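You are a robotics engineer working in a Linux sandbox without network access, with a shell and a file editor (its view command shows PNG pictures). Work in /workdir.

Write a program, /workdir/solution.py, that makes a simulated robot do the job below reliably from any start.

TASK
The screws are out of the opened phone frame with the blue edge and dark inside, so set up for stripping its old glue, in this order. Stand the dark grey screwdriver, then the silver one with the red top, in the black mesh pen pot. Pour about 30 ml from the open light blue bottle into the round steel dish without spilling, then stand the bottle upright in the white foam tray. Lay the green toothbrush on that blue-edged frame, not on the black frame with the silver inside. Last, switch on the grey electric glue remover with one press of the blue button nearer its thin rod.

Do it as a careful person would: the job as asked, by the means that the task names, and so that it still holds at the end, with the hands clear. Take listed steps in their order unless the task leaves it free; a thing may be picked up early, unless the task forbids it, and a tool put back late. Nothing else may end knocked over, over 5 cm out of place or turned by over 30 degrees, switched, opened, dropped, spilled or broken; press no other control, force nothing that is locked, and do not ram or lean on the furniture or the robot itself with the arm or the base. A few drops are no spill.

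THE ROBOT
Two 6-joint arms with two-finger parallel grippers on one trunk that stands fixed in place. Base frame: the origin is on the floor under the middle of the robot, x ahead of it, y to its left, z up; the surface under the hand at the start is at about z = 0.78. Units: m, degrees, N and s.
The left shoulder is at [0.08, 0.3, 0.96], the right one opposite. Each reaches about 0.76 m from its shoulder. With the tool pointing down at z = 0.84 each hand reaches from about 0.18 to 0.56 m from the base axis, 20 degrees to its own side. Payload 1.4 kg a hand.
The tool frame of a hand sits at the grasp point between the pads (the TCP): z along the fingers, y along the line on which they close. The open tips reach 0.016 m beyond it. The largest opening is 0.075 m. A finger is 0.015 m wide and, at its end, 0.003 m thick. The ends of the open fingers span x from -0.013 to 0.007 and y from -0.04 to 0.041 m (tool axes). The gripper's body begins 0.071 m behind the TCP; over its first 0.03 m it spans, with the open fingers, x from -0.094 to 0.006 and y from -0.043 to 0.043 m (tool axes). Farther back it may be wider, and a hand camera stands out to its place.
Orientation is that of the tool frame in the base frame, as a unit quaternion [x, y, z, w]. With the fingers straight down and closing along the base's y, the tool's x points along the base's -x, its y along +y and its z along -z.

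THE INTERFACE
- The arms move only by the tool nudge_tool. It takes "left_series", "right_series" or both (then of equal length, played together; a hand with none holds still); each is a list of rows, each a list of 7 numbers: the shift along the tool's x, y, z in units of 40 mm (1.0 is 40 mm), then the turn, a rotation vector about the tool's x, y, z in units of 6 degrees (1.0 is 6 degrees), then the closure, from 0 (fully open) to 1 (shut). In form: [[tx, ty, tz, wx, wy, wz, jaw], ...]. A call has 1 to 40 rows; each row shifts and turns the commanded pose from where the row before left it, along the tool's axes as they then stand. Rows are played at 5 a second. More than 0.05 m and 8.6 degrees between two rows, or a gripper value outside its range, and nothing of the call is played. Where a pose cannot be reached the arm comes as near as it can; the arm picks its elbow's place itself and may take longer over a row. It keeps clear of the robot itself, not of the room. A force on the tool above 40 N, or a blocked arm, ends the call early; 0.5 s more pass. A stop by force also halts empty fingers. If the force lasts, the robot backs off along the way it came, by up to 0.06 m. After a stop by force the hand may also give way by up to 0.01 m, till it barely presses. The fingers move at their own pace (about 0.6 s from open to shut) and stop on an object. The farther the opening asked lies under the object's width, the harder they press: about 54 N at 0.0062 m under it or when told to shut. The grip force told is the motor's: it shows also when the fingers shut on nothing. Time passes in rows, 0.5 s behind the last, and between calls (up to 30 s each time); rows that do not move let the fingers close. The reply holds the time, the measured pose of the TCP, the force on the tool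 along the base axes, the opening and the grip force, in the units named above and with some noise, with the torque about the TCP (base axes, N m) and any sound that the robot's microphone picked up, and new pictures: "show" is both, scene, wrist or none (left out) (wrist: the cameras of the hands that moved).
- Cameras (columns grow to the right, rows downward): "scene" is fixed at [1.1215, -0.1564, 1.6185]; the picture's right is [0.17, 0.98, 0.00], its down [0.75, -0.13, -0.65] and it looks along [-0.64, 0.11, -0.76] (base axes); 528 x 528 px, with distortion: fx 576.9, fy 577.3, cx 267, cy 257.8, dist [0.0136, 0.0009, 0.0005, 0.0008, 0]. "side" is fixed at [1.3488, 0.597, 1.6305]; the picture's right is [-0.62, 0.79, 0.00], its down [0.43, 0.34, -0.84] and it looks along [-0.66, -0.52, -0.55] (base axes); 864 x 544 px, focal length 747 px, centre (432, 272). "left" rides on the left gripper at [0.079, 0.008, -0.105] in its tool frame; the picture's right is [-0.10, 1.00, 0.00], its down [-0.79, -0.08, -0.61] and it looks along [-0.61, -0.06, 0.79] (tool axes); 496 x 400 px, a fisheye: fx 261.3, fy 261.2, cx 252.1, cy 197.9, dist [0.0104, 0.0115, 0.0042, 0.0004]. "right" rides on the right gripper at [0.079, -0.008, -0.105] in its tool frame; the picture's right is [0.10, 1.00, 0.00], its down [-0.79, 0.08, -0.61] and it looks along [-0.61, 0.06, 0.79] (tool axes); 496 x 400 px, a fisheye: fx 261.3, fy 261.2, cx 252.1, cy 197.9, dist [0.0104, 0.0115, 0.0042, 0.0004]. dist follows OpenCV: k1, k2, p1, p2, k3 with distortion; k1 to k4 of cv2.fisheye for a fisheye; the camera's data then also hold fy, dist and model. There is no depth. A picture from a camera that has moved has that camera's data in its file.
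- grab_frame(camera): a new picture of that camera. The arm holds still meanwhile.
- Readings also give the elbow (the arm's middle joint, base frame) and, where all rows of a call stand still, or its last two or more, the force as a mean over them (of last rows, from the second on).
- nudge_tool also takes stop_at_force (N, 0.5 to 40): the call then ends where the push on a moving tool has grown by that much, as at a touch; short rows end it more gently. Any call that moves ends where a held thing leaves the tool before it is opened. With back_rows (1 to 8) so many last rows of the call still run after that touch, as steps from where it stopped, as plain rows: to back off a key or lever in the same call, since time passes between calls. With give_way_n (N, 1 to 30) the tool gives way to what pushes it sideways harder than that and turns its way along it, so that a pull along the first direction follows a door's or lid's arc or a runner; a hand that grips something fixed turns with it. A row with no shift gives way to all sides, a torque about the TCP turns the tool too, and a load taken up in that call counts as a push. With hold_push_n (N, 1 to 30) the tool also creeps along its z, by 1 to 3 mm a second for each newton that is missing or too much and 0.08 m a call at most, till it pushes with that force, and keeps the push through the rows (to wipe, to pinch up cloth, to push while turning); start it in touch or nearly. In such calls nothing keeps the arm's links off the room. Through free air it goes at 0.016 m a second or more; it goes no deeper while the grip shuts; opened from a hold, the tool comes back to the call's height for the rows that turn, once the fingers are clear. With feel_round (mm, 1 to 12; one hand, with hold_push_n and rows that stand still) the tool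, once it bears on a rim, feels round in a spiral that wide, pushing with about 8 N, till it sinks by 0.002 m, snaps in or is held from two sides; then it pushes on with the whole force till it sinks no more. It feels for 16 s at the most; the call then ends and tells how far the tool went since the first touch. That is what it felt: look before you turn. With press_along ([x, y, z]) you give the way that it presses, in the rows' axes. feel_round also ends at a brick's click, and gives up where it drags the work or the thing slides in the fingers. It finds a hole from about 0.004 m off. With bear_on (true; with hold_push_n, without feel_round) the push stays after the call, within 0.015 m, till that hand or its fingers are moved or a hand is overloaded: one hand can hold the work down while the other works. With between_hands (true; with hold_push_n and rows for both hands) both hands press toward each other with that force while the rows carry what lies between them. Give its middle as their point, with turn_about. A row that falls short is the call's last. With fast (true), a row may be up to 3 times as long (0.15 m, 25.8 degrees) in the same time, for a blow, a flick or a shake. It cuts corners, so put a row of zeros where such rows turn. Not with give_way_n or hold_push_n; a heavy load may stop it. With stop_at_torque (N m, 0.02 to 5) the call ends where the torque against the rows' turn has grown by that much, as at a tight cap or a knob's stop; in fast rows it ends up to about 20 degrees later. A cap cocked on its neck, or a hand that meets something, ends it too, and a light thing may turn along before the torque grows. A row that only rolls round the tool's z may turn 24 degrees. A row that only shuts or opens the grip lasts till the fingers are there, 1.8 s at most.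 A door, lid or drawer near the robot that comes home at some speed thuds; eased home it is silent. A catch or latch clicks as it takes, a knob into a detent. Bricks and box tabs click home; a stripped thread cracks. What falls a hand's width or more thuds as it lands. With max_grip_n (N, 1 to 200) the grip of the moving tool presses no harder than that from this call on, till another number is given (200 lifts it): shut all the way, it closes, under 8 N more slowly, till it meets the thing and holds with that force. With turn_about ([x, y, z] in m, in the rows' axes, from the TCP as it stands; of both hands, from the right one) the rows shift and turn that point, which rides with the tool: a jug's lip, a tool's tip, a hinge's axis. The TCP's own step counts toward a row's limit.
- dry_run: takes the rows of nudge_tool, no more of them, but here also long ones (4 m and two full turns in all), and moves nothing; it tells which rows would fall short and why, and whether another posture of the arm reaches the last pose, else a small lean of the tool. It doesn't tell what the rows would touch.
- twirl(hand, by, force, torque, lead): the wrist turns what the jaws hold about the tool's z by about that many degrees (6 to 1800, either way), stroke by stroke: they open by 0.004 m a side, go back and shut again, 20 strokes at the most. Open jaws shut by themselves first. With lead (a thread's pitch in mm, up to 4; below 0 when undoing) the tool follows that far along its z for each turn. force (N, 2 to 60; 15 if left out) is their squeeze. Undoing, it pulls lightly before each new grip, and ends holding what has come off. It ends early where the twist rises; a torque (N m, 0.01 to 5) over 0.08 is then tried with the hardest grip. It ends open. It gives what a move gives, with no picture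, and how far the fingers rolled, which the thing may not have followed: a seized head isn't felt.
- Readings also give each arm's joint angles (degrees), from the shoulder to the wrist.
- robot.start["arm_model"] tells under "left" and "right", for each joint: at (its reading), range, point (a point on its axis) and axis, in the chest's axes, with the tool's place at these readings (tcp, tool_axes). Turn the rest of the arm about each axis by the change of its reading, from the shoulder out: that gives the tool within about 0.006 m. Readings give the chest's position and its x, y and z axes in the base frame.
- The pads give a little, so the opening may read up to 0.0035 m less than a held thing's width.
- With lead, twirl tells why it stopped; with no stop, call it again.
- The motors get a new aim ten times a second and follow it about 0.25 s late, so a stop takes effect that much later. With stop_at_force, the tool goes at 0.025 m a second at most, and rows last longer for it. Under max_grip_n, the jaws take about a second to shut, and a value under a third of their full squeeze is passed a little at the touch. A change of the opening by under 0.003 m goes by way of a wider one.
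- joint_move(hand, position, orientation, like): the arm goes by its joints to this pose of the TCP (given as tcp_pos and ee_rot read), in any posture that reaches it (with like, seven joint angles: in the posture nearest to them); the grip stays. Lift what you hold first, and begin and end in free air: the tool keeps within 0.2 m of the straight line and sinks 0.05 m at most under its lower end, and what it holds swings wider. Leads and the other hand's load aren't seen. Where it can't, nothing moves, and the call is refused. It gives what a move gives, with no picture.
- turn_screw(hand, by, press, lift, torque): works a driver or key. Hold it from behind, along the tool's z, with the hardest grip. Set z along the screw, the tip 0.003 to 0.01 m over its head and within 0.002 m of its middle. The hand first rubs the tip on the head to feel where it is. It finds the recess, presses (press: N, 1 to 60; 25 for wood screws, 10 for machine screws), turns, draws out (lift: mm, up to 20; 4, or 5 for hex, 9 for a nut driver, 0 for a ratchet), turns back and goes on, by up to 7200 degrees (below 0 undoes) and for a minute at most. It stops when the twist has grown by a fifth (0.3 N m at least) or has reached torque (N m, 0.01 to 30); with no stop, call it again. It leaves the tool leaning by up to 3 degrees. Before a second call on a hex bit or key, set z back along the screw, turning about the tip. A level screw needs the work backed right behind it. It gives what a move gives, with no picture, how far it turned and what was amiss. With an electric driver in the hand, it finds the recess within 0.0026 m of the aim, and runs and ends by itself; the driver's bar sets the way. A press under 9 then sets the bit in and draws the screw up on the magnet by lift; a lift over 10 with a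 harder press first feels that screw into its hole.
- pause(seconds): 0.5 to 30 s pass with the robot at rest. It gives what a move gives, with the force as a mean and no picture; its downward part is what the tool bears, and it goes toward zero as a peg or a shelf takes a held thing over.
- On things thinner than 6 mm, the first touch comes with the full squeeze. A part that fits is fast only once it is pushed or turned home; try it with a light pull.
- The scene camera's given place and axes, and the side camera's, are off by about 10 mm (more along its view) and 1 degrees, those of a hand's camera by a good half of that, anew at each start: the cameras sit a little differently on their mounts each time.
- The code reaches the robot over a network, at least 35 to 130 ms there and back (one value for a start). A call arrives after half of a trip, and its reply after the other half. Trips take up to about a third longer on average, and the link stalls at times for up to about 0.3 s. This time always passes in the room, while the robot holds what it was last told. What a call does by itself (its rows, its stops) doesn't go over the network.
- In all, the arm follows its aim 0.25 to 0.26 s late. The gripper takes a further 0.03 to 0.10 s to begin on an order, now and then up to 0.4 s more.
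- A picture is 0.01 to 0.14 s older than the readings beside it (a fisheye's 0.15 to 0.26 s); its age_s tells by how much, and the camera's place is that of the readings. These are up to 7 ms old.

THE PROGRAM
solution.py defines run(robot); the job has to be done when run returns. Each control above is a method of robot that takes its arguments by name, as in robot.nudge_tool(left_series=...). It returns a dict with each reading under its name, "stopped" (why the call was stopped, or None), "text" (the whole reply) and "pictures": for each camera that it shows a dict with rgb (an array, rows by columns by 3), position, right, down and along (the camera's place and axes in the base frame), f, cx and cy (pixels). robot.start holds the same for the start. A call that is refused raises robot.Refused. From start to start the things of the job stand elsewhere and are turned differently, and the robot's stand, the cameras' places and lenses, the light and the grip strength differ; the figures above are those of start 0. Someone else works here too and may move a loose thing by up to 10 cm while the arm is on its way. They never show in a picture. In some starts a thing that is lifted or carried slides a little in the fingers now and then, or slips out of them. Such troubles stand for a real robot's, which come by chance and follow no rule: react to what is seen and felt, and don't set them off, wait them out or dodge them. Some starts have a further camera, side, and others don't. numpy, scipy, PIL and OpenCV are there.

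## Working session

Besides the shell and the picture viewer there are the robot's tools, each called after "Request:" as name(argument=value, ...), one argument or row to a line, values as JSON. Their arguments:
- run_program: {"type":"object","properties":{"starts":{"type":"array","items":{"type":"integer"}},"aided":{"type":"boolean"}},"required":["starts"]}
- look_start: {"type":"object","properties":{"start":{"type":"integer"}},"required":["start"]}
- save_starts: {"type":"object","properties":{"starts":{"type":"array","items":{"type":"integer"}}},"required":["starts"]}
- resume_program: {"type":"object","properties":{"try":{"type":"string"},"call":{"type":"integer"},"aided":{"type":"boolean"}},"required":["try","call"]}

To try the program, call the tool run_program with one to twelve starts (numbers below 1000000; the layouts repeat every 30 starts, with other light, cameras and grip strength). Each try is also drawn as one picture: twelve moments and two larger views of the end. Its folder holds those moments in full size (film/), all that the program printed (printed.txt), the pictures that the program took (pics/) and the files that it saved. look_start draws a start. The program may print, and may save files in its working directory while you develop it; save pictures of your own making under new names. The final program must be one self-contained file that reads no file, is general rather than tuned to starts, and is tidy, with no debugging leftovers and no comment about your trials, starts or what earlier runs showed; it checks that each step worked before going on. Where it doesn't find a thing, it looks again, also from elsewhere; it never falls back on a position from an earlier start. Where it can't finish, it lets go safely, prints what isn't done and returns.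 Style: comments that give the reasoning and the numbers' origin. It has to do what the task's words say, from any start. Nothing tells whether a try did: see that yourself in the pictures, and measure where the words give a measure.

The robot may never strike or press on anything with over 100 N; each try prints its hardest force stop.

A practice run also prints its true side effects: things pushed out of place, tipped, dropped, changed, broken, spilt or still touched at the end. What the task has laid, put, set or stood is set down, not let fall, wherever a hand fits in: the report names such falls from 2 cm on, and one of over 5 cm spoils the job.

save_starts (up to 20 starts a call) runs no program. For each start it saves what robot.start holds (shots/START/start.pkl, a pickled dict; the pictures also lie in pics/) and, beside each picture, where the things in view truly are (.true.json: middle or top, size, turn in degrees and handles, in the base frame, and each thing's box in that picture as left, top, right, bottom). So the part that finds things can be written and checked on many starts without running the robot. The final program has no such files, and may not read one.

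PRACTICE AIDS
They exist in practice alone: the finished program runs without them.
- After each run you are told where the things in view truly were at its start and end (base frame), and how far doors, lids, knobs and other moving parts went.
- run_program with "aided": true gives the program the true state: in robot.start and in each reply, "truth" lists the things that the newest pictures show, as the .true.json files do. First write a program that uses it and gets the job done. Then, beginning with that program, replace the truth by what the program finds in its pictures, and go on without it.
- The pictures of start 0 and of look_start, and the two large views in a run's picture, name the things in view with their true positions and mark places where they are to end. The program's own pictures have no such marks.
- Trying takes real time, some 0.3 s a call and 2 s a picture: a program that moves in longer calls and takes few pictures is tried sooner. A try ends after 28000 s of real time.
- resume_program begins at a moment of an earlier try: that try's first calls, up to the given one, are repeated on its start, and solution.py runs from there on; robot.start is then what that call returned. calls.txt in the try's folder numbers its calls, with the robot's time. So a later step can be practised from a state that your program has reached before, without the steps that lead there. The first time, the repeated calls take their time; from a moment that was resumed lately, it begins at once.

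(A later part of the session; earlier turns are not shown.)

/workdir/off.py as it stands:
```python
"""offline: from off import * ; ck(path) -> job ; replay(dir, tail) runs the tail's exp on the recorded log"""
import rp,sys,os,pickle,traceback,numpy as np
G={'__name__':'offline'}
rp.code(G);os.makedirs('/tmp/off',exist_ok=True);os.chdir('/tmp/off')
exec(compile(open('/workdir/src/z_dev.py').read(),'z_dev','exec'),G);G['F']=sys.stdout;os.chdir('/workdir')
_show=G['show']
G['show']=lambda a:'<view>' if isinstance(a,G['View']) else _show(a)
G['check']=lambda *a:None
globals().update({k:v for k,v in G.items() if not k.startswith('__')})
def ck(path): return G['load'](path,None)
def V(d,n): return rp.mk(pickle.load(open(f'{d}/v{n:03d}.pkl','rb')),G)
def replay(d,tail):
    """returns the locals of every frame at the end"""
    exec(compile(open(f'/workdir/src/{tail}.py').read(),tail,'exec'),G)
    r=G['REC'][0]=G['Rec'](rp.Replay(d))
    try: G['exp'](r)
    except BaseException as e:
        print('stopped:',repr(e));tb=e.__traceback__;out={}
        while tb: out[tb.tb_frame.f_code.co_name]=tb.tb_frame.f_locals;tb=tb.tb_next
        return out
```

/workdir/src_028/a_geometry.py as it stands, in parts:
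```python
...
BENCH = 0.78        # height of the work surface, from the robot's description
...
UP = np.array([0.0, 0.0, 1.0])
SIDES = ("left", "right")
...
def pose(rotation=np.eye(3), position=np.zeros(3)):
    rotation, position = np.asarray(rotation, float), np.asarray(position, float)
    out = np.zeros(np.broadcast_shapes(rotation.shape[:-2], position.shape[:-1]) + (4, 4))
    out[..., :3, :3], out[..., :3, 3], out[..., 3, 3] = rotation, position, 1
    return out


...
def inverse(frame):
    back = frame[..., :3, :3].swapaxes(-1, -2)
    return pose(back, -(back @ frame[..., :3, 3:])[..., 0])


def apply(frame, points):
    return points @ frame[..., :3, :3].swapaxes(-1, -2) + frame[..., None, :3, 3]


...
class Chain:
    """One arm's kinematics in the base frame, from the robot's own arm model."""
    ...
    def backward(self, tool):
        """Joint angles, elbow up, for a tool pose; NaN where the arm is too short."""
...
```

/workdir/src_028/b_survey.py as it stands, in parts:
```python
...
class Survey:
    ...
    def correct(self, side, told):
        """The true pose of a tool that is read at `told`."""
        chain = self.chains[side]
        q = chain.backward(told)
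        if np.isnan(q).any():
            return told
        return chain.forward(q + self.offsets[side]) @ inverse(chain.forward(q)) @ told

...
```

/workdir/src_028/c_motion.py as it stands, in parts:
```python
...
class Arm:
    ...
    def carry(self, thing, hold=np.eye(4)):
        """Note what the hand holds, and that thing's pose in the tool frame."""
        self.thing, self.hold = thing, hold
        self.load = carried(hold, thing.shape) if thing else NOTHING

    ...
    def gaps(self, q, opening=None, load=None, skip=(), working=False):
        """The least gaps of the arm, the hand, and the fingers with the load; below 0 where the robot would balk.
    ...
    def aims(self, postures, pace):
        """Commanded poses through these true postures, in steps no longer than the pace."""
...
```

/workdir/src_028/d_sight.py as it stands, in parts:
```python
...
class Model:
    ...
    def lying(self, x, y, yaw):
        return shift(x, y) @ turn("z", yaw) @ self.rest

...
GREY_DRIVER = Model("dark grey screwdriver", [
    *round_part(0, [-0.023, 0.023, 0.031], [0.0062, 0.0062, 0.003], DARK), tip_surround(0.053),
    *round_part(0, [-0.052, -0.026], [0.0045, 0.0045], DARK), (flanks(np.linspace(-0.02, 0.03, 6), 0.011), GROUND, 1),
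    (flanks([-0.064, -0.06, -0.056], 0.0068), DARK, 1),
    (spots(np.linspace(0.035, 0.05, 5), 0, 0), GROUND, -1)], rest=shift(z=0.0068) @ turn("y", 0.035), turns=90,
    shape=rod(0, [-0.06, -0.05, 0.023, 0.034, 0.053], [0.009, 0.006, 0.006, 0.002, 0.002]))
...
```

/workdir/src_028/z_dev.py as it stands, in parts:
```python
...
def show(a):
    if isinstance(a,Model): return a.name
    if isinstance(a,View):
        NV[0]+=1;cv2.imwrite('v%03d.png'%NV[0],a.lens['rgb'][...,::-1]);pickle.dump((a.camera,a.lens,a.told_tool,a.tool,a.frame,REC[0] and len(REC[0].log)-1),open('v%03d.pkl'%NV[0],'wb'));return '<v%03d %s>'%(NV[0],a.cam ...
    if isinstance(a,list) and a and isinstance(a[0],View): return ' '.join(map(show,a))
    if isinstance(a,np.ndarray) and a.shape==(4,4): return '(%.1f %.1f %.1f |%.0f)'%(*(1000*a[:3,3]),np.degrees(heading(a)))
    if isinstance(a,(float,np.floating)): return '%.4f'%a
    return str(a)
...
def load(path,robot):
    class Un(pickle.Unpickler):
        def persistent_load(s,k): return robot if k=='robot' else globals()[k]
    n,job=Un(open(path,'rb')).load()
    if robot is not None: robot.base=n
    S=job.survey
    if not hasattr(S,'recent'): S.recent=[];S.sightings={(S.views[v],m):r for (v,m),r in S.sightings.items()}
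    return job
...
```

```bash
cd /workdir && cat > t_sag.py <<'EOF'
from off import *
import glob
rows=[]
for d in sorted(glob.glob('runs/02[789]_start*')):
    try: log=pickle.load(open(d+'/log.pkl','rb'))
    except Exception as e: continue
    if 'arm_model' not in log[0][2]: continue
    for side in SIDES:
        ch=Chain(log[0][2],side)
        told=lambda r: pose(Rotation.from_quat(r[side+'_ee_rot']).as_matrix(),r[side+'_tcp_pos'])
        aim=told(log[0][2]);R=[]
        for i,(name,k,r) in enumerate(log):
            if name=='nudge_tool' and side+'_series' in k:
                for row in k[side+'_series']:
                    prev=aim
                    aim=aim@pose(Rotation.from_rotvec(np.radians(6*np.array(row[3:6]))).as_matrix(),0.04*np.array(row[:3]))
                if len(k[side+'_series'])>6 and not r.get('stopped') and told(r)[2,3]>BENCH+.06:
                    qa,qt=ch.backward(aim),ch.backward(told(r));qp=ch.backward(prev)
                    reach=np.linalg.norm(aim[:2,3]-ch.base[:2])
                    R.append(np.r_[reach,(told(r)-aim)[:3,3],r[side+'_grip_width'],qa,qt-qa,np.sign(qa-qp),i])
            if name=='joint_move' and k['hand']==side: aim=pose(Rotation.from_quat(k['orientation']).as_matrix(),k['position'])
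        R=np.array(R);R=R[~np.isnan(R).any(1)]
        A=np.c_[R[:,0],np.ones(len(R))];c=np.linalg.lstsq(A,R[:,3],rcond=None)[0]
        print(d[5:],side,len(R),'z slope %.1f mm/m, off %.1f, at .6: %.1f, res %.1f'%(1000*c[0],1000*c[1],1000*(c[0]*.6+c[1]),1000*(R[:,3]-A@c).std()),'max',(1000*np.linalg.norm(R[:,1:4],axis=1)).max().round(0),'call',R[np.linalg.norm(R[:,1:4],axis=1).argmax(),-1],'dq mean',np.degrees(R[:,11:17].mean(0)).round(2),'sd',np.degrees(R[:,11:17].std(0)).round(2))
        rows.append(R)
pickle.dump(rows,open('/tmp/sag.pkl','wb'))
EOF
python3 t_sag.py
```

```text
027_start15 left 15 z slope -1.3 mm/m, off 1.2, at .6: 0.4, res 2.2 max 8.0 call 129.0 dq mean [-0.   -0.37  0.6  -0.29 -0.02  0.02] sd [0.42 0.98 1.45 0.53 0.42 0.46]
027_start15 right 152 z slope -6.8 mm/m, off 1.4, at .6: -2.6, res 3.4 max 12.0 call 273.0 dq mean [-0.05  0.09 -0.07  0.05  0.01 -0.1 ] sd [0.39 0.58 0.6  0.46 0.65 0.41]
027_start19 left 56 z slope -0.6 mm/m, off 0.1, at .6: -0.3, res 3.3 max 8.0 call 115.0 dq mean [-0.21  0.1  -0.13  0.06 -0.18 -0.28] sd [0.41 0.62 0.64 0.57 0.62 0.4 ]
027_start19 right 75 z slope -8.8 mm/m, off 3.3, at .6: -2.0, res 5.1 max 20.0 call 168.0 dq mean [ 0.09 -0.35  0.54  0.17  0.05  0.03] sd [0.24 0.66 0.79 0.54 0.51 0.42]
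027_start2 left 43 z slope 9.3 mm/m, off -2.4, at .6: 3.1, res 3.4 max 9.0 call 258.0 dq mean [ 0.16 -0.25  0.11 -0.1   0.17  0.25] sd [0.39 0.54 0.76 0.63 0.37 0.43]
027_start2 right 49 z slope -11.9 mm/m, off 4.0, at .6: -3.2, res 6.6 max 22.0 call 214.0 dq mean [-0.04  0.2  -0.19  0.46  0.01 -0.05] sd [0.29 0.7  0.54 0.61 0.55 0.39]
027_start22 left 71 z slope 8.9 mm/m, off -3.4, at .6: 1.9, res 2.8 max 8.0 call 143.0 dq mean [-0.03 -0.15  0.29 -0.07  0.05  0.03] sd [0.43 0.6  0.78 0.59 0.46 0.5 ]
027_start22 right 85 z slope -8.7 mm/m, off 4.2, at .6: -1.0, res 5.0 max 19.0 call 235.0 dq mean [-0.02  0.04 -0.23  0.58  0.23 -0.19] sd [0.35 0.79 0.99 0.68 0.52 0.46]
027_start26 left 57 z slope 3.1 mm/m, off -0.4, at .6: 1.4, res 3.0 max 9.0 call 89.0 dq mean [ 0.04 -0.4   0.41 -0.13  0.   -0.21] sd [0.25 0.66 0.9  0.58 0.38 0.38]
027_start26 right 60 z slope -4.7 mm/m, off 2.3, at .6: -0.5, res 6.2 max 18.0 call 164.0 dq mean [-0.11 -0.33  0.35  0.28 -0.14 -0.03] sd [0.26 0.73 0.85 0.67 0.41 0.43]
027_start27 left 40 z slope 5.2 mm/m, off -1.3, at .6: 1.8, res 3.4 max 9.0 call 72.0 dq mean [-0.1  -0.18  0.14  0.07 -0.08 -0.09] sd [0.32 0.65 0.74 0.56 0.42 0.41]
027_start27 right 433 z slope -2.5 mm/m, off 1.7, at .6: 0.2, res 6.7 max 18.0 call 1441.0 dq mean [-0.05 -0.08 -0.27  0.77 -0.24 -0.28] sd [0.31 0.79 0.87 0.7  0.62 0.45]
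027_start29 left 36 z slope 12.5 mm/m, off -3.3, at .6: 4.2, res 3.4 max 10.0 call 257.0 dq mean [-0.08 -0.2  -0.    0.14 -0.13 -0.06] sd [0.38 0.59 0.75 0.64 0.41 0.36]
027_start29 right 54 z slope -6.3 mm/m, off 2.8, at .6: -1.0, res 5.8 max 19.0 call 158.0 dq mean [ 0.13 -0.02 -0.12  0.44 -0.09  0.12] sd [0.3  0.67 0.65 0.62 0.55 0.4 ]
027_start9 left 31 z slope 5.8 mm/m, off -1.5, at .6: 2.0, res 3.3 max 8.0 call 113.0 dq mean [-0.08 -0.04 -0.03  0.14 -0.01 -0.02] sd [0.27 0.59 0.63 0.52 0.45 0.34]
027_start9 right 77 z slope -4.4 mm/m, off 0.7, at .6: -1.9, res 4.8 max 18.0 call 160.0 dq mean [-0.08 -0.25  0.55 -0.25 -0.23  0.13] sd [0.23 0.61 0.66 0.5  0.55 0.36]
028_start30 left 98 z slope 4.7 mm/m, off -0.9, at .6: 1.9, res 3.3 max 10.0 call 551.0 dq mean [-0.05  0.1  -0.28  0.06  0.17  0.02] sd [0.32 0.6  0.7  0.49 0.44 0.42]
028_start30 right 139 z slope -7.5 mm/m, off 3.3, at .6: -1.2, res 5.0 max 18.0 call 152.0 dq mean [ 0.14 -0.22  0.19  0.43  0.26 -0.01] sd [0.3  0.64 0.77 0.66 0.61 0.46]
028_start31 left 37 z slope 1.4 mm/m, off 1.0, at .6: 1.9, res 3.8 max 9.0 call 83.0 dq mean [ 0.06 -0.15 -0.12  0.3   0.18 -0.05] sd [0.36 0.77 0.71 0.56 0.43 0.43]
028_start31 right 72 z slope -3.4 mm/m, off 2.3, at .6: 0.3, res 5.8 max 18.0 call 206.0 dq mean [ 0.13 -0.42  0.44  0.04  0.02  0.16] sd [0.38 0.7  0.93 0.63 0.52 0.44]
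028_start35 left 61 z slope 10.4 mm/m, off -2.7, at .6: 3.5, res 2.7 max 8.0 call 200.0 dq mean [-0.   -0.08 -0.09  0.11  0.1   0.03] sd [0.3  0.55 0.73 0.53 0.47 0.35]
028_start35 right 61 z slope -6.8 mm/m, off 4.6, at .6: 0.5, res 5.9 max 15.0 call 220.0 dq mean [ 0.11  0.45 -1.33  0.8   0.19  0.17] sd [0.36 0.81 1.18 1.08 0.5  0.49]
028_start36 left 71 z slope 0.7 mm/m, off -0.8, at .6: -0.3, res 3.4 max 12.0 call 17.0 dq mean [ 0.15 -0.02  0.15 -0.22  0.29  0.21] sd [0.44 0.59 0.95 0.62 0.48 0.51]
028_start36 right 128 z slope -8.4 mm/m, off 3.8, at .6: -1.3, res 4.7 max 18.0 call 146.0 dq mean [-0.11  0.04 -0.23  0.62  0.11 -0.27] sd [0.39 0.72 0.97 0.77 0.54 0.47]
028_start41 left 30 z slope 6.7 mm/m, off -1.1, at .6: 2.9, res 3.4 max 8.0 call 266.0 dq mean [-0.06 -0.09 -0.08  0.22 -0.12 -0.19] sd [0.33 0.62 0.51 0.61 0.4  0.38]
028_start41 right 59 z slope -0.6 mm/m, off 0.9, at .6: 0.5, res 4.6 max 17.0 call 148.0 dq mean [-0.04 -0.28  0.23  0.17  0.07 -0.08] sd [0.24 0.61 0.71 0.58 0.5  0.35]
028_start42 left 47 z slope 11.1 mm/m, off -3.5, at .6: 3.1, res 3.2 max 9.0 call 147.0 dq mean [-0.11 -0.26  0.24 -0.14 -0.18 -0.05] sd [0.26 0.52 0.77 0.61 0.43 0.41]
028_start42 right 48 z slope -12.9 mm/m, off 4.7, at .6: -3.0, res 6.7 max 20.0 call 193.0 dq mean [ 0.17 -0.07  0.18  0.17  0.29 -0.08] sd [0.3  0.7  0.65 0.59 0.45 0.47]
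028_start43 left 57 z slope 15.3 mm/m, off -3.1, at .6: 6.1, res 3.0 max 11.0 call 132.0 dq mean [ 0.01 -0.07 -0.31  0.24  0.1   0.06] sd [0.36 0.6  0.71 0.52 0.38 0.41]
028_start43 right 58 z slope -6.1 mm/m, off 2.6, at .6: -1.1, res 5.0 max 16.0 call 190.0 dq mean [-0.25 -0.16  0.17  0.33 -0.4  -0.11] sd [0.34 0.78 0.78 0.59 0.51 0.44]
028_start44 left 52 z slope 6.6 mm/m, off -1.5, at .6: 2.5, res 3.4 max 19.0 call 436.0 dq mean [-0.16 -0.07 -0.15  0.27 -0.07 -0.  ] sd [0.41 0.63 0.59 0.83 0.44 0.41]
028_start44 right 97 z slope -14.7 mm/m, off 6.3, at .6: -2.5, res 5.3 max 17.0 call 190.0 dq mean [-0.08  0.39 -0.7   0.74 -0.07 -0.35] sd [0.36 0.94 1.4  0.84 0.7  0.41]
029_start45 left 24 z slope 13.4 mm/m, off -2.7, at .6: 5.3, res 2.5 max 12.0 call 413.0 dq mean [-0.02  0.06 -0.29 -0.13 -0.05  0.05] sd [0.31 0.51 0.76 0.59 0.51 0.35]
029_start45 right 173 z slope 0.4 mm/m, off 0.4, at .6: 0.7, res 3.4 max 10.0 call 494.0 dq mean [-0.07 -0.2   0.02  0.14  0.15 -0.13] sd [0.31 0.59 0.62 0.48 0.51 0.43]
029_start46 left 48 z slope 5.5 mm/m, off -1.4, at .6: 1.9, res 3.4 max 10.0 call 159.0 dq mean [ 0.03 -0.31  0.33 -0.17 -0.01  0.01] sd [0.36 0.58 0.72 0.58 0.4  0.32]
029_start46 right 82 z slope -9.2 mm/m, off 5.0, at .6: -0.6, res 5.9 max 17.0 call 223.0 dq mean [ 0.34  0.42 -1.05  0.89  0.23 -0.24] sd [0.3  0.9  1.31 0.89 0.49 0.43]
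029_start51 left 39 z slope 1.5 mm/m, off 0.7, at .6: 1.6, res 2.4 max 6.0 call 163.0 dq mean [ 0.02 -0.2  -0.02  0.05  0.07 -0.03] sd [0.36 0.55 0.66 0.58 0.39 0.36]
029_start51 right 66 z slope -9.1 mm/m, off 2.8, at .6: -2.7, res 6.1 max 18.0 call 195.0 dq mean [ 0.06 -0.22  0.48  0.12  0.32 -0.03] sd [0.27 0.73 0.77 0.59 0.49 0.37]
029_start53 left 34 z slope 6.2 mm/m, off -2.4, at .6: 1.3, res 3.5 max 9.0 call 335.0 dq mean [-0.19 -0.23  0.34 -0.26 -0.2   0.01] sd [0.35 0.58 0.75 0.65 0.47 0.41]
029_start53 right 90 z slope -10.4 mm/m, off 2.9, at .6: -3.3, res 7.4 max 26.0 call 202.0 dq mean [-0.08 -0.19  0.47  0.24 -0.14 -0.01] sd [0.22 0.77 0.73 0.68 0.51 0.42]
029_start54 left 35 z slope 4.6 mm/m, off -0.8, at .6: 1.9, res 3.9 max 10.0 call 80.0 dq mean [ 0.25 -0.03 -0.16  0.1   0.2   0.07] sd [0.51 0.59 0.89 0.58 0.42 0.47]
029_start54 right 72 z slope -12.7 mm/m, off 5.7, at .6: -1.9, res 5.8 max 18.0 call 174.0 dq mean [ 0.17 -0.07 -0.06  0.52 -0.14  0.38] sd [0.41 0.8  1.02 0.79 0.57 0.52]
029_start55 left 53 z slope 0.7 mm/m, off 0.5, at .6: 0.9, res 3.3 max 10.0 call 226.0 dq mean [ 0.01 -0.01 -0.18  0.1   0.08  0.1 ] sd [0.34 0.57 0.63 0.56 0.43 0.4 ]
029_start55 right 68 z slope -22.7 mm/m, off 8.2, at .6: -5.4, res 6.5 max 22.0 call 263.0 dq mean [ 0.06  0.06  0.23  0.52  0.4  -0.53] sd [0.34 0.81 1.17 0.93 0.6  0.48]
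029_start57 left 34 z slope 6.8 mm/m, off -1.3, at .6: 2.8, res 3.4 max 8.0 call 120.0 dq mean [-0.21 -0.2   0.02  0.22 -0.26 -0.19] sd [0.37 0.62 0.59 0.43 0.43 0.33]
029_start57 right 83 z slope -11.7 mm/m, off 3.7, at .6: -3.3, res 6.7 max 20.0 call 149.0 dq mean [ 0.03 -0.48  1.12 -0.19  0.19 -0.16] sd [0.26 0.83 0.94 0.63 0.5  0.39]
029_start58 left 44 z slope 5.2 mm/m, off -1.0, at .6: 2.1, res 3.0 max 8.0 call 127.0 dq mean [ 0.08 -0.2   0.1  -0.04  0.03  0.11] sd [0.33 0.53 0.54 0.52 0.42 0.48]
029_start58 right 53 z slope -6.6 mm/m, off 2.7, at .6: -1.2, res 5.5 max 19.0 call 227.0 dq mean [-0.08 -0.18  0.22  0.21 -0.22 -0.01] sd [0.22 0.63 0.67 0.69 0.47 0.42]
```

```bash
cd /workdir && sed -n '/^class Chain/,$p' src/a_geometry.py
```

```text
class Chain:
    """One arm's kinematics in the base frame, from the robot's own arm model."""

    JOINTS = [0, 1, 3, 4, 5, 6]   # the third of the seven listed joints does not exist on this arm

    def __init__(self, start, side):
        model = start["arm_model"][side]
        chest = from_axes(start["chest axes"], start["chest position"])
        self.at = np.radians(model["at"])[self.JOINTS]
        self.limits = np.radians(model["range"])[self.JOINTS]
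        self.points = apply(chest, np.array(model["point"])[self.JOINTS])
        self.axes = unit(np.array(model["axis"])[self.JOINTS]) @ chest[:3, :3].T
        self.home = chest @ from_axes(model["tool_axes"], model["tcp"])
        # The closed-form inverse needs the link sizes. They are read off in a square posture:
        # the arm ahead, the upper arm upright and the hand straight down.
        self.square = np.radians([0, 0, 90, 90, 90, 0])
        points, axes = self.joints(self.square)
        self.tool = self.forward(self.square)
        self.base, self.shoulder = points[0], points[1]
        self.upper, self.fore = points[2] - points[1], points[3] - points[2]
        self.drop = points[3, 2] - points[4, 2]
        self.wrist = apply(inverse(self.tool), np.array([[*points[5, :2], points[4, 2]]]))[0]
        self.signs = np.sign([axes[0, 2], axes[4, 0], axes[5, 2]])

    def links(self, q):
        """How each link is displaced from the model's posture."""
        out, total = [], np.eye(4)
        for j in range(6):
            step = turn(self.axes[j], q[..., j] - self.at[j])
            step[..., :3, 3] = self.points[j] - step[..., :3, :3] @ self.points[j]
            total = total @ step
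            out.append(total)
        return np.stack(out, -3)

    def forward(self, q):
        return self.links(q)[..., 5, :, :] @ self.home

    def joints(self, q):
        """A point on each joint's axis, and the axis."""
        links = self.links(q)
        return (apply(links, self.points[:, None])[..., 0, :],
                (links[..., :3, :3] @ self.axes[..., None])[..., 0])

    def outreach(self, q):
        """How far the wrist lies ahead of the base's axis; over it, the arm would have to whirl round."""
        shoulder, elbow, pitch = np.moveaxis(np.cumsum((q - self.square)[..., 1:4], -1), -1, 0)
        return (self.shoulder[0] - self.base[0] - self.drop * np.sin(pitch)
                + sum(link[0] * np.cos(angle) + link[2] * np.sin(angle)
                      for link, angle in ((self.upper, shoulder), (self.fore, elbow))))

    def backward(self, tool):
        """Joint angles, elbow up, for a tool pose; NaN where the arm is too short."""
        wrist = apply(tool, self.wrist[None])[..., 0, :] - self.base
        bearing = np.arctan2(wrist[..., 1], wrist[..., 0])
        local = turn("z", -bearing) @ tool
        pitch = np.arctan2(local[..., 0, 2], local[..., 2, 2]) % (2 * np.pi)
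        yaw = np.arcsin(np.clip(local[..., 1, 2], -1, 1))
        rest = turn("x", -yaw) @ turn("y", np.pi - pitch) @ local @ inverse(self.tool)
        roll = np.arctan2(rest[..., 1, 0], rest[..., 0, 0])
        offset = self.shoulder - self.base
        out = np.hypot(wrist[..., 0], wrist[..., 1]) - offset[0] - self.drop * np.sin(pitch)
        high = wrist[..., 2] - offset[2] - self.drop * np.cos(pitch)
        a, b = np.linalg.norm(self.upper), np.linalg.norm(self.fore)
        with np.errstate(invalid="ignore"):
            bend = np.arccos((out ** 2 + high ** 2 - a * a - b * b) / (2 * a * b))
        lean = np.arctan2(out, high) - np.arctan2(b * np.sin(bend), a + b * np.cos(bend))
        shoulder = lean - np.arctan2(self.upper[0], self.upper[2])
        elbow = lean + bend - np.arctan2(self.fore[0], self.fore[2]) - shoulder
        return self.square + np.stack([bearing * self.signs[0], shoulder, elbow,
                                       pitch - np.pi - shoulder - elbow,
                                       yaw * self.signs[1], roll * self.signs[2]], -1)


# ---------------------------------------------------------------------------
# The hand's shape, in the tool frame
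# ---------------------------------------------------------------------------

TIP = 0.016   # how far the fingertips reach beyond the TCP
# A finger is a triangular plate with its straight edge on the camera's side. Sections of it,
# measured in the hand cameras' pictures: z, the x of its slanted edge, its thickness.
FINGER = np.array([[TIP, -0.004, 0.003], [0.004, -0.012, 0.004], [-0.016, -0.026, 0.009],
                   [-0.039, -0.048, 0.017], [-0.052, -0.066, 0.024], [-0.060, -0.094, 0.025]])
FINGER_EDGE = 0.006


def finger_points(opening, sign, count=12):
    """Points on the four long edges of one finger and down the middle of its back."""
    z = np.linspace(TIP, FINGER[-1, 0], count)
    slant, thick = (np.interp(-z, -FINGER[:, 0], FINGER[:, k]) for k in (1, 2))
    edge = np.full(count, FINGER_EDGE)
    lines = [(edge, 0 * z), (slant, 0 * z), (edge, thick), (slant, thick / 2), ((edge + slant) / 2, thick)]
    return np.vstack([np.c_[x, sign * (opening / 2 + y), z] for x, y in lines])
```

```bash
cd /workdir && for s in 45 46 55; do echo "=== $s"; sed -n '/checkpoint 2/,/checkpoint 3/p' runs/029_start$s/out.txt | cut -c1-190 | grep -n -m1 -B16 -A6 'thud'; done; grep -l thud runs/02*/out.txt runs/01*/out.txt
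```

```text
=== 45
1-== checkpoint 2 call 38 rss 417
2-  42   40  303 locate pen pot 0.9271 (308.3 -280.4 780.0 |0) <v001 right> <v002 right>
3-  47   42  328 locate dark grey screwdriver 0.8680 (407.0 -174.2 786.8 |79) <v003 right> <v004 left>
4-  48   42  335 plan dark grey screwdriver left -10.0435 [ 0.253  0.737  0.984 -0.953  0.342 -2.5    0.011  0.   ]
5-  48   47  340 plan dark grey screwdriver right 0.4129 [0.866 0.212 0.387 1.047 0.203 3.142 0.028 0.   ]
6-  51   47  355 near pen pot 0.1817 0.4877 0.0052
7-  52   47  358 hover dark grey screwdriver 0.9592 (409.2 -166.8 786.8 |80) 0.0078 <v005 right>
8-  56   47  363 down dark grey screwdriver 0.0007 (396.4 -235.2 797.5 |-101)
9-  58   47  368 shut dark grey screwdriver 0.0172 <v006 right>
10-   [held] 59 err [-10.   3.   2.] tilt 6 2.3 w 0.0172
11-   [held] 60 err [-10.   3.   2.] tilt 6 2.3 w 0.0172
12-  60   48  375 hold dark grey screwdriver 0.0172 <v007 right> (-58.0 0.0 23.1 |-180)
13-  62   48  378 swing -2.0000 0.5568 0.0000 <v008 right> <v009 scene> <v010 side>
14-  62   51  384 way dark grey screwdriver right 0.4421 [-0.957  0.2    3.142  0.028  0.   ]
15-   [held] 63 err [-108.   27.   58.] tilt 85 78.0 w 0.0
16:   [call 63] None {'heard': 'thud'}
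17-   [held] 64 err [-117.   -4.   49.] tilt 112 78.1 w 0.0
18-   [call 64] stopped in row 1 (right hand): the held thing left the tool; the commanded pose is now the measured one {}
19-  65   51  400 SETBACK the right arm did not finish its move (stopped in row 1 (right hand): the held thing left the tool; the commanded pose is now the measured one)
20-  70   53  424 locate pen pot 0.9146 (310.0 -284.0 780.0 |0) <v011 right> <v012 right>
21-  74   58  447 locate dark grey screwdriver 0.1528 (314.4 -287.9 786.8 |125) <v013 right> <v014 right>
22-  76   60  458 moved? dark grey screwdriver 0.5990 (264.6 -396.3 786.8 |95)
=== 46
23-  71   69  407 swing 4.0000 0.5276 0.0000 <v014 left> <v015 scene> <v016 side>
24-   [held] 75 err [-3. -0.  0.] tilt 77 2.3 w 0.0125
25-  75   69  415 put dark grey screwdriver 0.0014 0.0125 <v017 left>
26-  82   72  431 locate dark grey screwdriver 0.9194 (427.8 340.0 786.8 |67) <v018 left> <v019 left>
27-  83   74  436 plan dark grey screwdriver left 1.1457 [ 0.476 -0.251  0.88  -1.388  0.2   -3.142  0.017  0.   ]
28-  83   74  436 plan dark grey screwdriver right -10.9274 [ 0.537 -0.46   0.56  -0.938  0.221 -0.639  0.025  0.   ]
29-  86   74  446 near pen pot 0.2571 0.7021 0.0068
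30-  87   74  448 hover dark grey screwdriver 0.9382 (428.1 340.8 786.8 |67) 0.0009 <v020 left>
31-  93   75  454 down dark grey screwdriver 0.0006 (405.4 286.2 797.5 |67)
32-  95   75  459 shut dark grey screwdriver 0.0173 <v021 left>
33-   [held] 96 err [4. 0. 0.] tilt 77 2.2 w 0.0173
34-   [held] 97 err [4. 0. 0.] tilt 77 2.2 w 0.0173
35-  97   75  464 hold dark grey screwdriver 0.0173 <v022 left> (54.1 0.0 23.3 |0)
36-  99   75  466 swing -2.0000 0.6413 0.0000 <v023 left> <v024 scene> <v025 side>
37-  99   76  467 way dark grey screwdriver left 1.1560 [-1.049  0.2    3.132  0.017  0.   ]
38-   [held] 100 err [ 63. -24.  67.] tilt 162 37.2 w 0.0
39:   [call 100] stopped in row 13 (left hand): the held thing left the tool; the commanded pose is now the measured one {'heard': 'thud'}
40- 101   76  473 SETBACK the left arm did not finish its move (stopped in row 13 (left hand): the held thing left the tool; the commanded pose is now the measured one)
41- 106   79  494 locate pen pot 0.9071 (472.4 67.2 780.0 |0) <v026 left> <v027 left>
42- 110   83  516 locate dark grey screwdriver 0.8853 (456.1 262.6 786.8 |86) <v028 left> <v029 left>
43- 112   86  524 moved? dark grey screwdriver 0.7954 (454.6 261.1 786.8 |87)
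44- 116   88  538 locate dark grey screwdriver 0.8665 (456.3 261.2 786.8 |85) <v030 left> <v031 left>
45- 117   90  544 plan dark grey screwdriver left 0.6452 [ 0.695  0.212  0.618 -1.077  0.33  -3.142  0.022  0.   ]
=== 55
1-== checkpoint 2 call 36 rss 414
2-  40   48  317 locate pen pot 0.8872 (480.2 72.3 780.0 |0) <v001 left> <v002 left>
3-  44   50  332 locate dark grey screwdriver 0.8977 (394.2 215.6 786.8 |125) <v003 left> <v004 left>
4-  45   55  344 plan dark grey screwdriver left 0.4121 [ 0.203  0.336  0.981 -1.265  0.4    3.14   0.026  0.   ]
5-  45   55  344 plan dark grey screwdriver right -11.0000 [ 0.631  0.261  0.869  0.172  0.266 -1.785  0.01   0.   ]
6-  48   55  357 near pen pot 0.2205 0.6780 0.0169
7-  49   55  360 hover dark grey screwdriver 0.9283 (396.1 211.6 786.8 |125) 0.0045 <v005 left>
8-  57   55  371 down dark grey screwdriver 0.0014 (424.3 170.1 797.4 |125)
9-  59   55  376 shut dark grey screwdriver 0.0173 <v006 left>
10-   [held] 60 err [ 8.  0. -2.] tilt 1 1.2 w 0.0173
11-   [held] 61 err [ 8.  0. -3.] tilt 1 1.2 w 0.0171
12-  61   55  381 hold dark grey screwdriver 0.0171 <v007 left> (55.3 0.0 -7.9 |-0)
13-  63   56  384 swing 0.0000 0.5793 0.0000 <v008 left> <v009 scene> <v010 side>
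14-  63   58  386 way dark grey screwdriver left 0.4395 [0.227 0.4   3.142 0.026 0.   ]
15-   [held] 64 err [ 38. -60. 139.] tilt 92 21.9 w 0.0
16:   [call 64] stopped in row 12 (left hand): the held thing left the tool; the commanded pose is now the measured one {'heard': 'thud'}
17-  65   58  396 SETBACK the left arm did not finish its move (stopped in row 12 (left hand): the held thing left the tool; the commanded pose is now the measured one)
18-  70   61  418 locate pen pot 0.8661 (480.2 73.0 780.0 |0) <v011 left> <v012 left>
19-  74   66  438 locate dark grey screwdriver 0.8928 (525.1 123.9 786.8 |132) <v013 left> <v014 left>
20-  76   68  446 moved? dark grey screwdriver 0.8576 (525.1 123.8 786.8 |132)
21-  80   72  461 locate dark grey screwdriver 0.8387 (525.6 123.7 786.8 |132) <v015 left> <v016 left>
22-  81   74  470 plan dark grey screwdriver left -0.4232 [0.46  0.278 0.928 0.881 0.3   2.79  0.009 0.   ]
runs/027_start15/out.txt
runs/028_start30/out.txt
runs/029_start45/out.txt
runs/029_start46/out.txt
runs/029_start55/out.txt
```

```bash
cd /workdir && for s in 027_start15 028_start30; do echo "=== $s"; cut -c1-190 runs/$s/out.txt | grep -n -m1 -B7 -A3 'thud'; done; grep -c "left the tool" runs/0*/out.txt | grep -v ':0'; cat > t_tr6.py <<'EOF'
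from off import *
d=sys.argv[1];job=ck(d+'/ck_2.pkl');n=int(sys.argv[2]);side=sys.argv[3];hx,hz=map(float,sys.argv[4:6]);g=int(sys.argv[6]);fx,fy,fyaw=map(float,sys.argv[7:10])
log=pickle.load(open(d+'/log.pkl','rb'));arm=job.arms[side]
def told(r): return pose(Rotation.from_quat(r[side+'_ee_rot']).as_matrix(),r[side+'_tcp_pos'])
aim=told(log[0][2]);aims={}
for i,(name,k,r) in enumerate(log):
    if name=='nudge_tool' and side+'_series' in k:
        L=[]
        for row in k[side+'_series']:
            aim=aim@pose(Rotation.from_rotvec(np.radians(6*np.array(row[3:6]))).as_matrix(),0.04*np.array(row[:3]));L.append(aim)
        aims[i]=L
    if name=='joint_move' and k['hand']==side: aim=pose(Rotation.from_quat(k['orientation']).as_matrix(),k['position'])
frame=GREY_DRIVER.lying(fx,fy,np.radians(fyaw));tool=job.survey.correct(side,told(log[g][2]));hold=inverse(tool)@frame
arm.carry(GREY_DRIVER,hold);print('cap in tool',1000*apply(hold,np.array([[-.0648,0,0],[-.053,0,0]])))
for i in range(g,n+1):
    r=log[i][2];print('call',i,log[i][0],len(aims.get(i,[])),r.get('time'),r.get(side+'_ft_force'),r.get(side+'_grip_force'),r.get(side+'_grip_width'),r.get('stopped'))
for j,a in enumerate(aims[n][:40]):
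    T=job.survey.correct(side,a);q=arm.chain.backward(T)
    if j%2==0: print('  ',j+1,show(T),'tip',(1000*(apply(T@hold,np.array([[.053,0,0]]))[0]-BENCH*UP)).round(0),(1000*arm.gaps(q,.017)).round(0))
EOF
python3 t_tr6.py runs/029_start46 100 left 0 0 95 .4281 .3408 67; python3 t_tr6.py runs/029_start55 64 left 0 0 59 .3942 .2156 125; python3 t_tr6.py runs/029_start45 63 right 0 0 58 .407 -.1742 79
```

```text
=== 027_start15
75-   [held] 154 err [25.  6. 26.] tilt 118 78.2 w 0.0078
76-   [truth] grey precision screwdriver [0.29, -0.26, 0.829] -> [0.29, -0.254, 0.829] 133.0 61 call 155
77-   [truth] pen pot [0.294, -0.265, 0.829] -> [0.295, -0.258, 0.829] -21.0 0 call 155
78-   [held] 159 err [25.  5. 26.] tilt 118 77.8 w 0.0078
79- 159   83  760 put silver screwdriver 0.0011 0.0078 <v039 right>
80- 161   84  763 there? pen pot 0.8976 0.0183 <v040 right> <v041 scene> <v042 side>
81-   [held] 162 err [  6. -51. 110.] tilt 159 77.8 w 0.0209
82:   [call 162] None {'heard': 'thud'}
83-   [truth] silver precision screwdriver [0.376, -0.316, 0.786] -> [0.389, -0.321, 0.786] -113.0 37 call 163
84- 166   84  775 in pot silver screwdriver 0.6748 [1.335 0.427 0.025] (307.7 -265.2 780.0 |0) <v043 right>
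85- 168   86  784 in pot silver screwdriver 0.6744 [-0.381  0.565  0.026] (308.7 -264.0 780.0 |0) <v044 right>
=== 028_start30
317-   [held] 489 err [24.  1. 30.] tilt 3 0.6 w 0.0344
318- 489  193 2625 hold light blue bottle 0.0344 <v157 right> (59.6 -0.0 38.8 |130)
319- 489  193 2626 slide 0.4184 (0.9 0.0 -0.2 |0) -13.2581
320- 491  193 2633 SETBACK the right arm did not finish its move (held back)
321-   [held] 493 err [21. -0. 30.] tilt 17 21.1 w 0.0344
322- 495  194 2655 way light blue bottle right 1.4463 [2797.119]
323-   [held] 496 err [771.  85. 772.] tilt 90 16.9 w 0.0
324:   [call 496] stopped in row 7 (right hand): the held thing left the tool; the commanded pose is now the measured one {'heard': 'thud, thud'}
325- 497  194 2678 SETBACK the right arm did not finish its move (stopped in row 7 (right hand): the held thing left the tool; the commanded pose is now the measured one)
326- 502  196 2713 locate white foam tray 0.9857 (728.0 -297.9 780.0 |-88) <v158 right> <v159 right>
327- 506  200 2739 locate light blue bottle 0.7085 (385.2 -97.9 780.0 |0) <v160 right> <v161 right>
runs/021_start5/out.txt:2
runs/025_start20/out.txt:2
runs/025_start7/out.txt:2
runs/027_start27/out.txt:2
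runs/028_start30/out.txt:2
runs/028_start35/out.txt:2
runs/029_start45/out.txt:2
runs/029_start46/out.txt:2
runs/029_start55/out.txt:2
cap in tool [[-7.2   -1.017  4.767]
 [ 4.119 -0.897  8.1  ]]
call 95 nudge_tool 1 205.5 [1.0, -1.5, 0.4] 57.9 0.0173 None
call 96 nudge_tool 4 206.9 [-0.3, 0.2, -3.2] 58.3 0.0173 None
call 97 nudge_tool 1 207.7 [0.2, -0.5, -1.2] 58.2 0.0173 None
call 98 grab_frame 0 None None None None None
call 99 grab_frame 0 None None None None None
call 100 nudge_tool 23 212.0 [-0.2, 0.1, 1.5] 44.5 0.0 stopped in row 13 (left hand): the held thing left the tool; the commanded pose is now the measured one
   1 (411.5 278.3 840.3 |71) tip [449. 383.  46.] [108.  77.  42.]
   3 (422.6 261.9 851.0 |78) tip [451. 368.  46.] [124.  71.  44.]
   5 (433.6 244.0 864.2 |84) tip [454. 349.  48.] [142.  77.  43.]
   7 (444.2 224.9 880.3 |89) tip [457. 325.  51.] [163.  92.  43.]
   9 (453.8 204.6 899.7 |93) tip [461. 298.  57.] [185. 107.  50.]
   11 (462.1 183.4 922.9 |97) tip [465. 267.  68.] [210. 128.  63.]
   13 (468.2 161.5 950.2 |101) tip [468. 232.  83.] [218. 143.  73.]
   15 (471.4 139.4 982.1 |105) tip [468. 195. 104.] [217. 160.  73.]
   17 (470.6 117.7 1018.5 |109) tip [466. 156. 133.] [216. 182.  61.]
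   19 (464.7 97.2 1059.5 |116) tip [457. 118. 169.] [215. 187.  71.]
   21 (471.3 75.4 1052.0 |120) tip [463.  89. 161.] [214. 162.  62.]
   23 (482.7 51.4 1012.0 |120) tip [474.  65. 121.] [213. 114.  40.]
cap in tool [[-6.958  1.45  11.382]
 [ 4.321  1.486  7.914]]
call 59 nudge_tool 1 151.3 [-2.2, 1.1, 0.6] 54.9 0.0173 None
call 60 nudge_tool 4 152.8 [1.2, 0.4, -2.4] 55.1 0.0173 None
call 61 nudge_tool 1 153.6 [0.9, -0.2, -2.5] 55.1 0.0171 None
call 62 grab_frame 0 None None None None None
call 63 grab_frame 0 None None None None None
call 64 nudge_tool 26 159.5 [-3.0, 1.0, -0.5] 42.0 0.0 stopped in row 12 (left hand): the held thing left the tool; the commanded pose is now the measured one
   1 (422.0 170.6 862.3 |125) tip [362. 260.  70.] [139.  72.  51.]
   3 (434.5 166.8 888.3 |126) tip [371. 253.  95.] [166.  92.  49.]
   5 (458.1 157.7 904.2 |128) tip [390. 239. 104.] [183.  95.  36.]
   7 (478.5 147.3 924.3 |130) tip [407. 223. 114.] [201.  96.  38.]
   9 (495.3 136.0 947.6 |132) tip [422. 204. 126.] [204. 105.  53.]
   11 (508.0 124.7 973.1 |134) tip [436. 184. 139.] [200. 120.  71.]
   13 (516.7 113.8 1000.0 |136) tip [448. 163. 153.] [197. 118.  75.]
   15 (521.5 103.8 1027.5 |138) tip [458. 142. 169.] [193. 117.  75.]
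   17 (522.7 95.0 1054.9 |142) tip [467. 121. 186.] [188. 120.  86.]
   19 (520.6 87.6 1081.8 |150) tip [474. 100. 205.] [183. 128. 106.]
   21 (515.5 81.7 1107.5 |176) tip [479.  80. 226.] [178. 141. 130.]
   23 (517.5 77.3 1077.9 |-167) tip [484.  71. 195.] [177. 110. 100.]
   25 (516.8 77.9 1028.5 |-167) tip [483.  72. 146.] [176.  64.  56.]
cap in tool [[ 4.9    1.056  6.94 ]
 [-6.536  1.066  9.846]]
call 58 nudge_tool 1 155.0 [1.5, -0.3, 1.6] 60.5 0.0172 None
call 59 nudge_tool 4 156.5 [-0.3, 0.0, -2.0] 59.8 0.0172 None
call 60 nudge_tool 1 157.3 [0.0, -0.2, -2.4] 60.2 0.0172 None
call 61 grab_frame 0 None None None None None
call 62 grab_frame 0 None None None None None
call 63 nudge_tool 19 165.1 [1.2, -2.5, 3.0] 46.4 0.0 None
   1 (409.9 -246.4 840.9 |-101) tip [ 432. -135.   43.] [140.  35.  32.]
   3 (417.8 -259.9 856.5 |-98) tip [ 438. -151.   44.] [139.  46.  40.]
   5 (403.2 -261.5 879.6 |-94) tip [ 415. -157.   52.] [136.  60.  39.]
   7 (389.9 -263.7 904.9 |-89) tip [ 395. -167.   63.] [133.  79.  36.]
   9 (377.9 -266.1 931.9 |-85) tip [ 376. -179.   77.] [130.  93.  41.]
   11 (366.9 -267.9 960.4 |-80) tip [ 361. -193.   94.] [126. 105.  42.]
   13 (356.7 -268.9 990.1 |-76) tip [ 349. -207.  114.] [122. 115.  44.]
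   15 (347.0 -268.6 1020.4 |-71) tip [ 339. -221.  136.] [117. 127.  45.]
   17 (332.3 -279.3 1021.4 |-65) tip [ 324. -249.  131.] [116. 114.  31.]
   19 (316.8 -292.4 1015.3 |-55) tip [ 307. -281.  121.] [116.  94.  41.]
```

```bash
cd /workdir && cat > t_hm3.py <<'EOF'
import glob,re,sys,numpy as np
for f in sorted(glob.glob(sys.argv[1]+'/out.txt')):
    out=[];cur=None;name='?'
    for l in open(f):
        m=re.search(r'shut (\w+ \w+)',l)
        if m: name=m.group(1).split()[0];cur=[];out.append((name,cur))
        m=re.search(r'\[held\] (\d+) err \[(.*?)\] tilt (\S+) (\S+) w (\S+)',l)
        if m and cur is not None: cur.append((int(m.group(1)),np.array(m.group(2).split(),float),float(m.group(5))))
    s=''
    for name,c in out:
        if not c: s+=' %s:-'%name;continue
        held=[x for x in c if x[2]>0.003 and abs(x[2]-c[0][2])<.003]
        lost=any(x[2]<.003 for x in c)
        e=np.array([x[1] for x in held]) if held else np.zeros((1,3))
        s+=' %s:%.0f%s'%(name,np.linalg.norm(e-e[0],axis=1).max(),'X' if lost else '')
    print(f.split('/')[1],s)
EOF
python3 t_hm3.py 'runs/02[5-9]*'
```

```text
025_start10  dark:3 silver:4 light:7 green:2
025_start17  dark:3 dark:6 silver:7 light:5 green:2
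025_start18  dark:5 silver:7 light:8 green:3
025_start20  dark:0X dark:6 dark:5 silver:6 light:6 green:4
025_start3  dark:4 dark:11 silver:8 light:6 green:4
025_start4  dark:6 silver:4 light:8 green:6
025_start7  dark:0X dark:3 dark:4 silver:4 light:4 green:2
025_start8  dark:2 silver:2 light:3 green:2
026_start21  light:9
026_start22  light:5
026_start24  light:7
026_start25  light:5
026_start26  light:12
026_start27  light:6
026_start28  light:8
026_start29  light:11
027_start15  dark:4 silver:7 silver:38 silver:4 light:8
027_start19  dark:9 silver:3 light:6
027_start2  dark:5 silver:7 light:6 green:2
027_start22  dark:3 dark:8 silver:6 light:8 green:4
027_start26  dark:4 silver:3 light:8 green:4
027_start27  dark:3 silver:0X silver:5 light:11 light:10 light:12 light:10
027_start29  dark:6 silver:2 light:6 green:1
027_start9  dark:6 silver:5 light:9 green:4
028_start30  dark:8 silver:4 light:8 light:15X green:5
028_start31  dark:6 silver:8 light:9 green:2
028_start35  dark:6 dark:0X dark:3 silver:5 light:8 green:5
028_start36  dark:11 silver:9 light:11 green:5
028_start41  dark:3 silver:13 light:9 green:6
028_start42  dark:4 dark:5 silver:5 light:5 green:4
028_start43  dark:5 silver:4 light:7 green:3
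028_start44  dark:3 dark:9 silver:4 light:27 light:3 green:5
029_start45  dark:0X silver:4 silver:6 light:12 green:3
029_start46  dark:3 dark:0X dark:4 silver:7 light:16 green:5
029_start51  dark:3 dark:5 silver:5 light:8 green:3
029_start53  dark:5 silver:4 light:7 light:9 green:2
029_start54  dark:5 silver:5 light:8 green:4
029_start55  dark:1X dark:4 dark:5 silver:14 light:7 green:2
029_start57  dark:1 silver:5 light:7 green:4
029_start58  dark:3 dark:2 silver:4 light:4 green:2
```

```bash
cd /workdir && sed -n '/checkpoint 2/,/checkpoint 3/p' runs/029_start55/out.txt | cut -c1-190 | sed -n '22,62p' | grep -v held; echo; sed -n '/checkpoint 2/,/checkpoint 4/p' runs/029_start45/out.txt | cut -c1-150 | grep -v 'held\|moved?' | sed -n '16,200p' | awk 'NR<14 || /SETBACK|checkpoint|plan|hover|put|pot/' | head -70
```

```text
  81   74  470 plan dark grey screwdriver left -0.4232 [0.46  0.278 0.928 0.881 0.3   2.79  0.009 0.   ]
  81   74  470 plan dark grey screwdriver right -11.0000 [ 0.595  0.221  0.476 -2.113  0.273  0.487  0.022  0.   ]
  83   76  477 plan dark grey screwdriver left 1.1087 [ 1.389 -0.154  0.705 -0.063  0.2    3.142  0.017  0.   ]
  83   76  477 plan dark grey screwdriver right -10.4372 [ 1.574 -0.457  0.948 -3.083  0.32   1.981  0.015  0.   ]
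  86   77  485 near pen pot 0.1820 0.6894 0.0115
  87   77  488 hover dark grey screwdriver 0.8676 (528.1 119.4 786.8 |133) 0.0053 <v017 left>
   [truth] pen pot [0.48, 0.07, 0.829] -> [0.479, 0.065, 0.829] -92.0 0 call 89
   [truth] pen pot [0.479, 0.065, 0.829] -> [0.477, 0.06, 0.829] -93.0 0 call 92
  94   77  497 down dark grey screwdriver 0.0061 (521.1 129.1 802.3 |132)
  94   77  497 SETBACK something is in the way of the fingers at the dark grey screwdriver
   [truth] pen pot [0.477, 0.06, 0.829] -> [0.474, 0.052, 0.829] -95.0 0 call 95
 101   80  522 locate pen pot 0.8892 (473.9 54.3 780.0 |0) <v018 left> <v019 left>
 105   83  540 locate dark grey screwdriver 0.8374 (525.8 124.1 786.8 |132) <v020 left> <v021 left>
 106   86  550 plan dark grey screwdriver left 0.0547 [ 0.555  0.278  0.652 -0.464  0.315 -2.894  0.013  0.   ]
 106   86  550 plan dark grey screwdriver right -11.0000 [0.465 0.048 0.372 2.517 0.306 1.319 0.014 0.   ]
 108   88  557 plan dark grey screwdriver left 1.0007 [ 2.377 -0.027  0.818 -0.57   0.208  3.142  0.017  0.   ]
 108   88  557 plan dark grey screwdriver right -10.6352 [ 2.428 -0.573  0.001 -0.174  0.283  2.926  0.016  0.   ]
 111   89  566 near pen pot 0.1923 0.6806 0.0111
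 112   89  569 hover dark grey screwdriver 0.8674 (528.4 119.4 786.8 |133) 0.0056 <v022 left>
 121   89  578 down dark grey screwdriver 0.0007 (518.1 131.0 797.8 |132)
 123   89  582 shut dark grey screwdriver 0.0122 <v023 left>
 125   89  587 hold dark grey screwdriver 0.0122 <v024 left> (-2.7 -0.0 14.7 |-0)
 127   89  590 swing 0.0000 0.5193 0.0000 <v025 left> <v026 scene> <v027 side>
 127   90  590 way dark grey screwdriver left 1.6964 [0.791]
 130   90  600 near pen pot 0.1948 0.6866 0.0006
 132   90  605 hold dark grey screwdriver 0.0122 <v028 left> (-2.7 -0.0 14.7 |-0)
 134   91  607 swing 0.0000 0.5024 0.0000 <v029 left> <v030 scene> <v031 side>
 137   91  614 put dark grey screwdriver 0.0015 0.0122 <v032 left>
 145   94  638 locate dark grey screwdriver 0.8404 (430.4 181.4 786.8 |-157) <v033 left> <v034 left>
 146   95  644 plan dark grey screwdriver left 0.9977 [ 0.072 -0.026  0.705 -0.16   0.208 -3.142  0.017  0.   ]
 146   95  644 plan dark grey screwdriver right -10.6280 [ 0.285 -0.445  0.29  -1.539  0.276 -1.947  0.007  0.   ]
 149   96  653 near pen pot 0.2204 0.6951 0.0004
 150   96  656 hover dark grey screwdriver 0.9160 (430.4 180.1 786.8 |-158) 0.0017 <v035 left>
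 158   96  666 down dark grey screwdriver 0.0004 (484.0 202.5 797.4 |-157)
 160   96  670 shut dark grey screwdriver 0.0173 <v036 left>

  79   65  472 guess dark grey screwdriver 0.6534 (66.5 -574.8 786.8 |129)
  83   69  507 locate dark grey screwdriver 0.7434 (76.1 -591.0 786.8 |-42) <v015 right> <v016 right>
  89   76  546 locate dark grey screwdriver 0.7282 (76.5 -590.3 786.8 |-42) <v017 right> <v018 right>
  95   82  577 locate dark grey screwdriver 0.7458 (77.4 -590.7 786.8 |-42) <v019 right> <v020 right>
  97   84  586 guess dark grey screwdriver 0.6497 (507.7 -226.6 786.8 |-108)
  97   87  589 SETBACK the right arm finds no clear path
 103   90  622 locate pen pot 0.8971 (308.3 -283.6 780.0 |0) <v021 right> <v022 right>
 107   93  645 locate dark grey screwdriver 0.7461 (75.6 -590.6 786.8 |-42) <v023 right> <v024 right>
 113  100  678 locate dark grey screwdriver 0.7490 (76.2 -590.6 786.8 |-42) <v025 right> <v026 right>
 119  106  711 locate dark grey screwdriver 0.7390 (77.0 -589.5 786.8 |-42) <v027 right> <v028 right>
 124  112  739 guess dark grey screwdriver 0.6465 (506.8 -226.9 786.8 |-108)
 128  116  768 locate dark grey screwdriver 0.6871 (578.5 -139.4 786.8 |-170) <v029 right> <v030 right>
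 134  123  808 locate dark grey screwdriver 0.7147 (637.6 -286.7 786.8 |14) <v031 right> <v032 right>
 217  230 1346 plan dark grey screwdriver left -11.0000 [0.976 0.162 0.792 1.783 0.22  0.519 0.007 0.   ]
 217  235 1351 plan dark grey screwdriver right 0.3806 [ 0.414 -0.111  0.856 -0.79   0.234 -3.142  0.02   0.   ]
 221  235 1375 hover dark grey screwdriver 0.7183 (74.9 -590.5 786.8 |-42) 0.0011 <v055 right>
 228  235 1388 SETBACK something is in the way of the fingers at the dark grey screwdriver
 238  240 1444 locate pen pot 0.9190 (310.5 -284.8 780.0 |0) <v056 right> <v057 left>
 353  412 2254 plan dark grey screwdriver left -11.0000 [ 0.317 -0.36   0.024 -1.811  0.321  0.201  0.006  0.   ]
 353  413 2256 plan dark grey screwdriver right 0.9535 [ 0.235 -0.416  0.829 -0.747  0.2   -3.142  0.016  0.   ]
 355  413 2269 hover dark grey screwdriver 0.7095 (70.1 -602.0 786.8 |-40) 0.0036 <v090 right>
== checkpoint 3 call 361 rss 564
 369  421 2315 locate pen pot 0.9120 (310.1 -284.0 780.0 |0) <v091 right> <v092 left>
 375  427 2350 plan silver screwdriver left -11.0000 [ 0.251 -0.014  0.362 -0.644  0.287  0.692  0.005 -0.021]
 375  429 2352 plan silver screwdriver right 0.5437 [ 0.505  0.23   0.584 -0.773  0.4    3.142  0.022  0.   ]
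 378  430 2361 near pen pot 0.3060 0.6328 0.0033
 379  430 2364 hover silver screwdriver 0.9413 (607.9 -184.0 788.5 |166) 0.0026 <v095 right>
 388  430 2377 SETBACK the right arm cannot follow its path
 394  432 2398 near pen pot 0.2676 0.6403 0.0021
 401  432 2412 put silver screwdriver 0.0014 0.0083 <v101 right>
 410  438 2448 locate pen pot 0.9125 (311.0 -284.2 780.0 |0) <v102 right> <v103 left>
 415  445 2482 plan silver screwdriver left -11.0000 [ 0.596  0.282  0.818  1.102  0.339 -2.393  0.018  0.009]
 415  446 2483 plan silver screwdriver right 0.8262 [ 0.669  0.048  0.993 -0.942  0.339 -3.112  0.021  0.001]
 418  447 2491 near pen pot 0.2824 0.6385 0.0015
 419  447 2494 hover silver screwdriver 0.9848 (499.6 -91.9 788.5 |-135) 0.0025 <v106 right>
 438  448 2535 there? pen pot 0.6454 0.0012 <v116 right> <v117 scene> <v118 side>
 441  448 2545 put silver screwdriver 0.0012 0.0086 <v119 right>
 443  449 2547 there? pen pot 0.7981 0.0049 <v120 right> <v121 scene> <v122 side>
 448  452 2565 in pot silver screwdriver 0.8467 [-0.755  0.491  0.026] (311.1 -285.9 780.0 |0) <v123 right>
== checkpoint 4 call 448 rss 564
```

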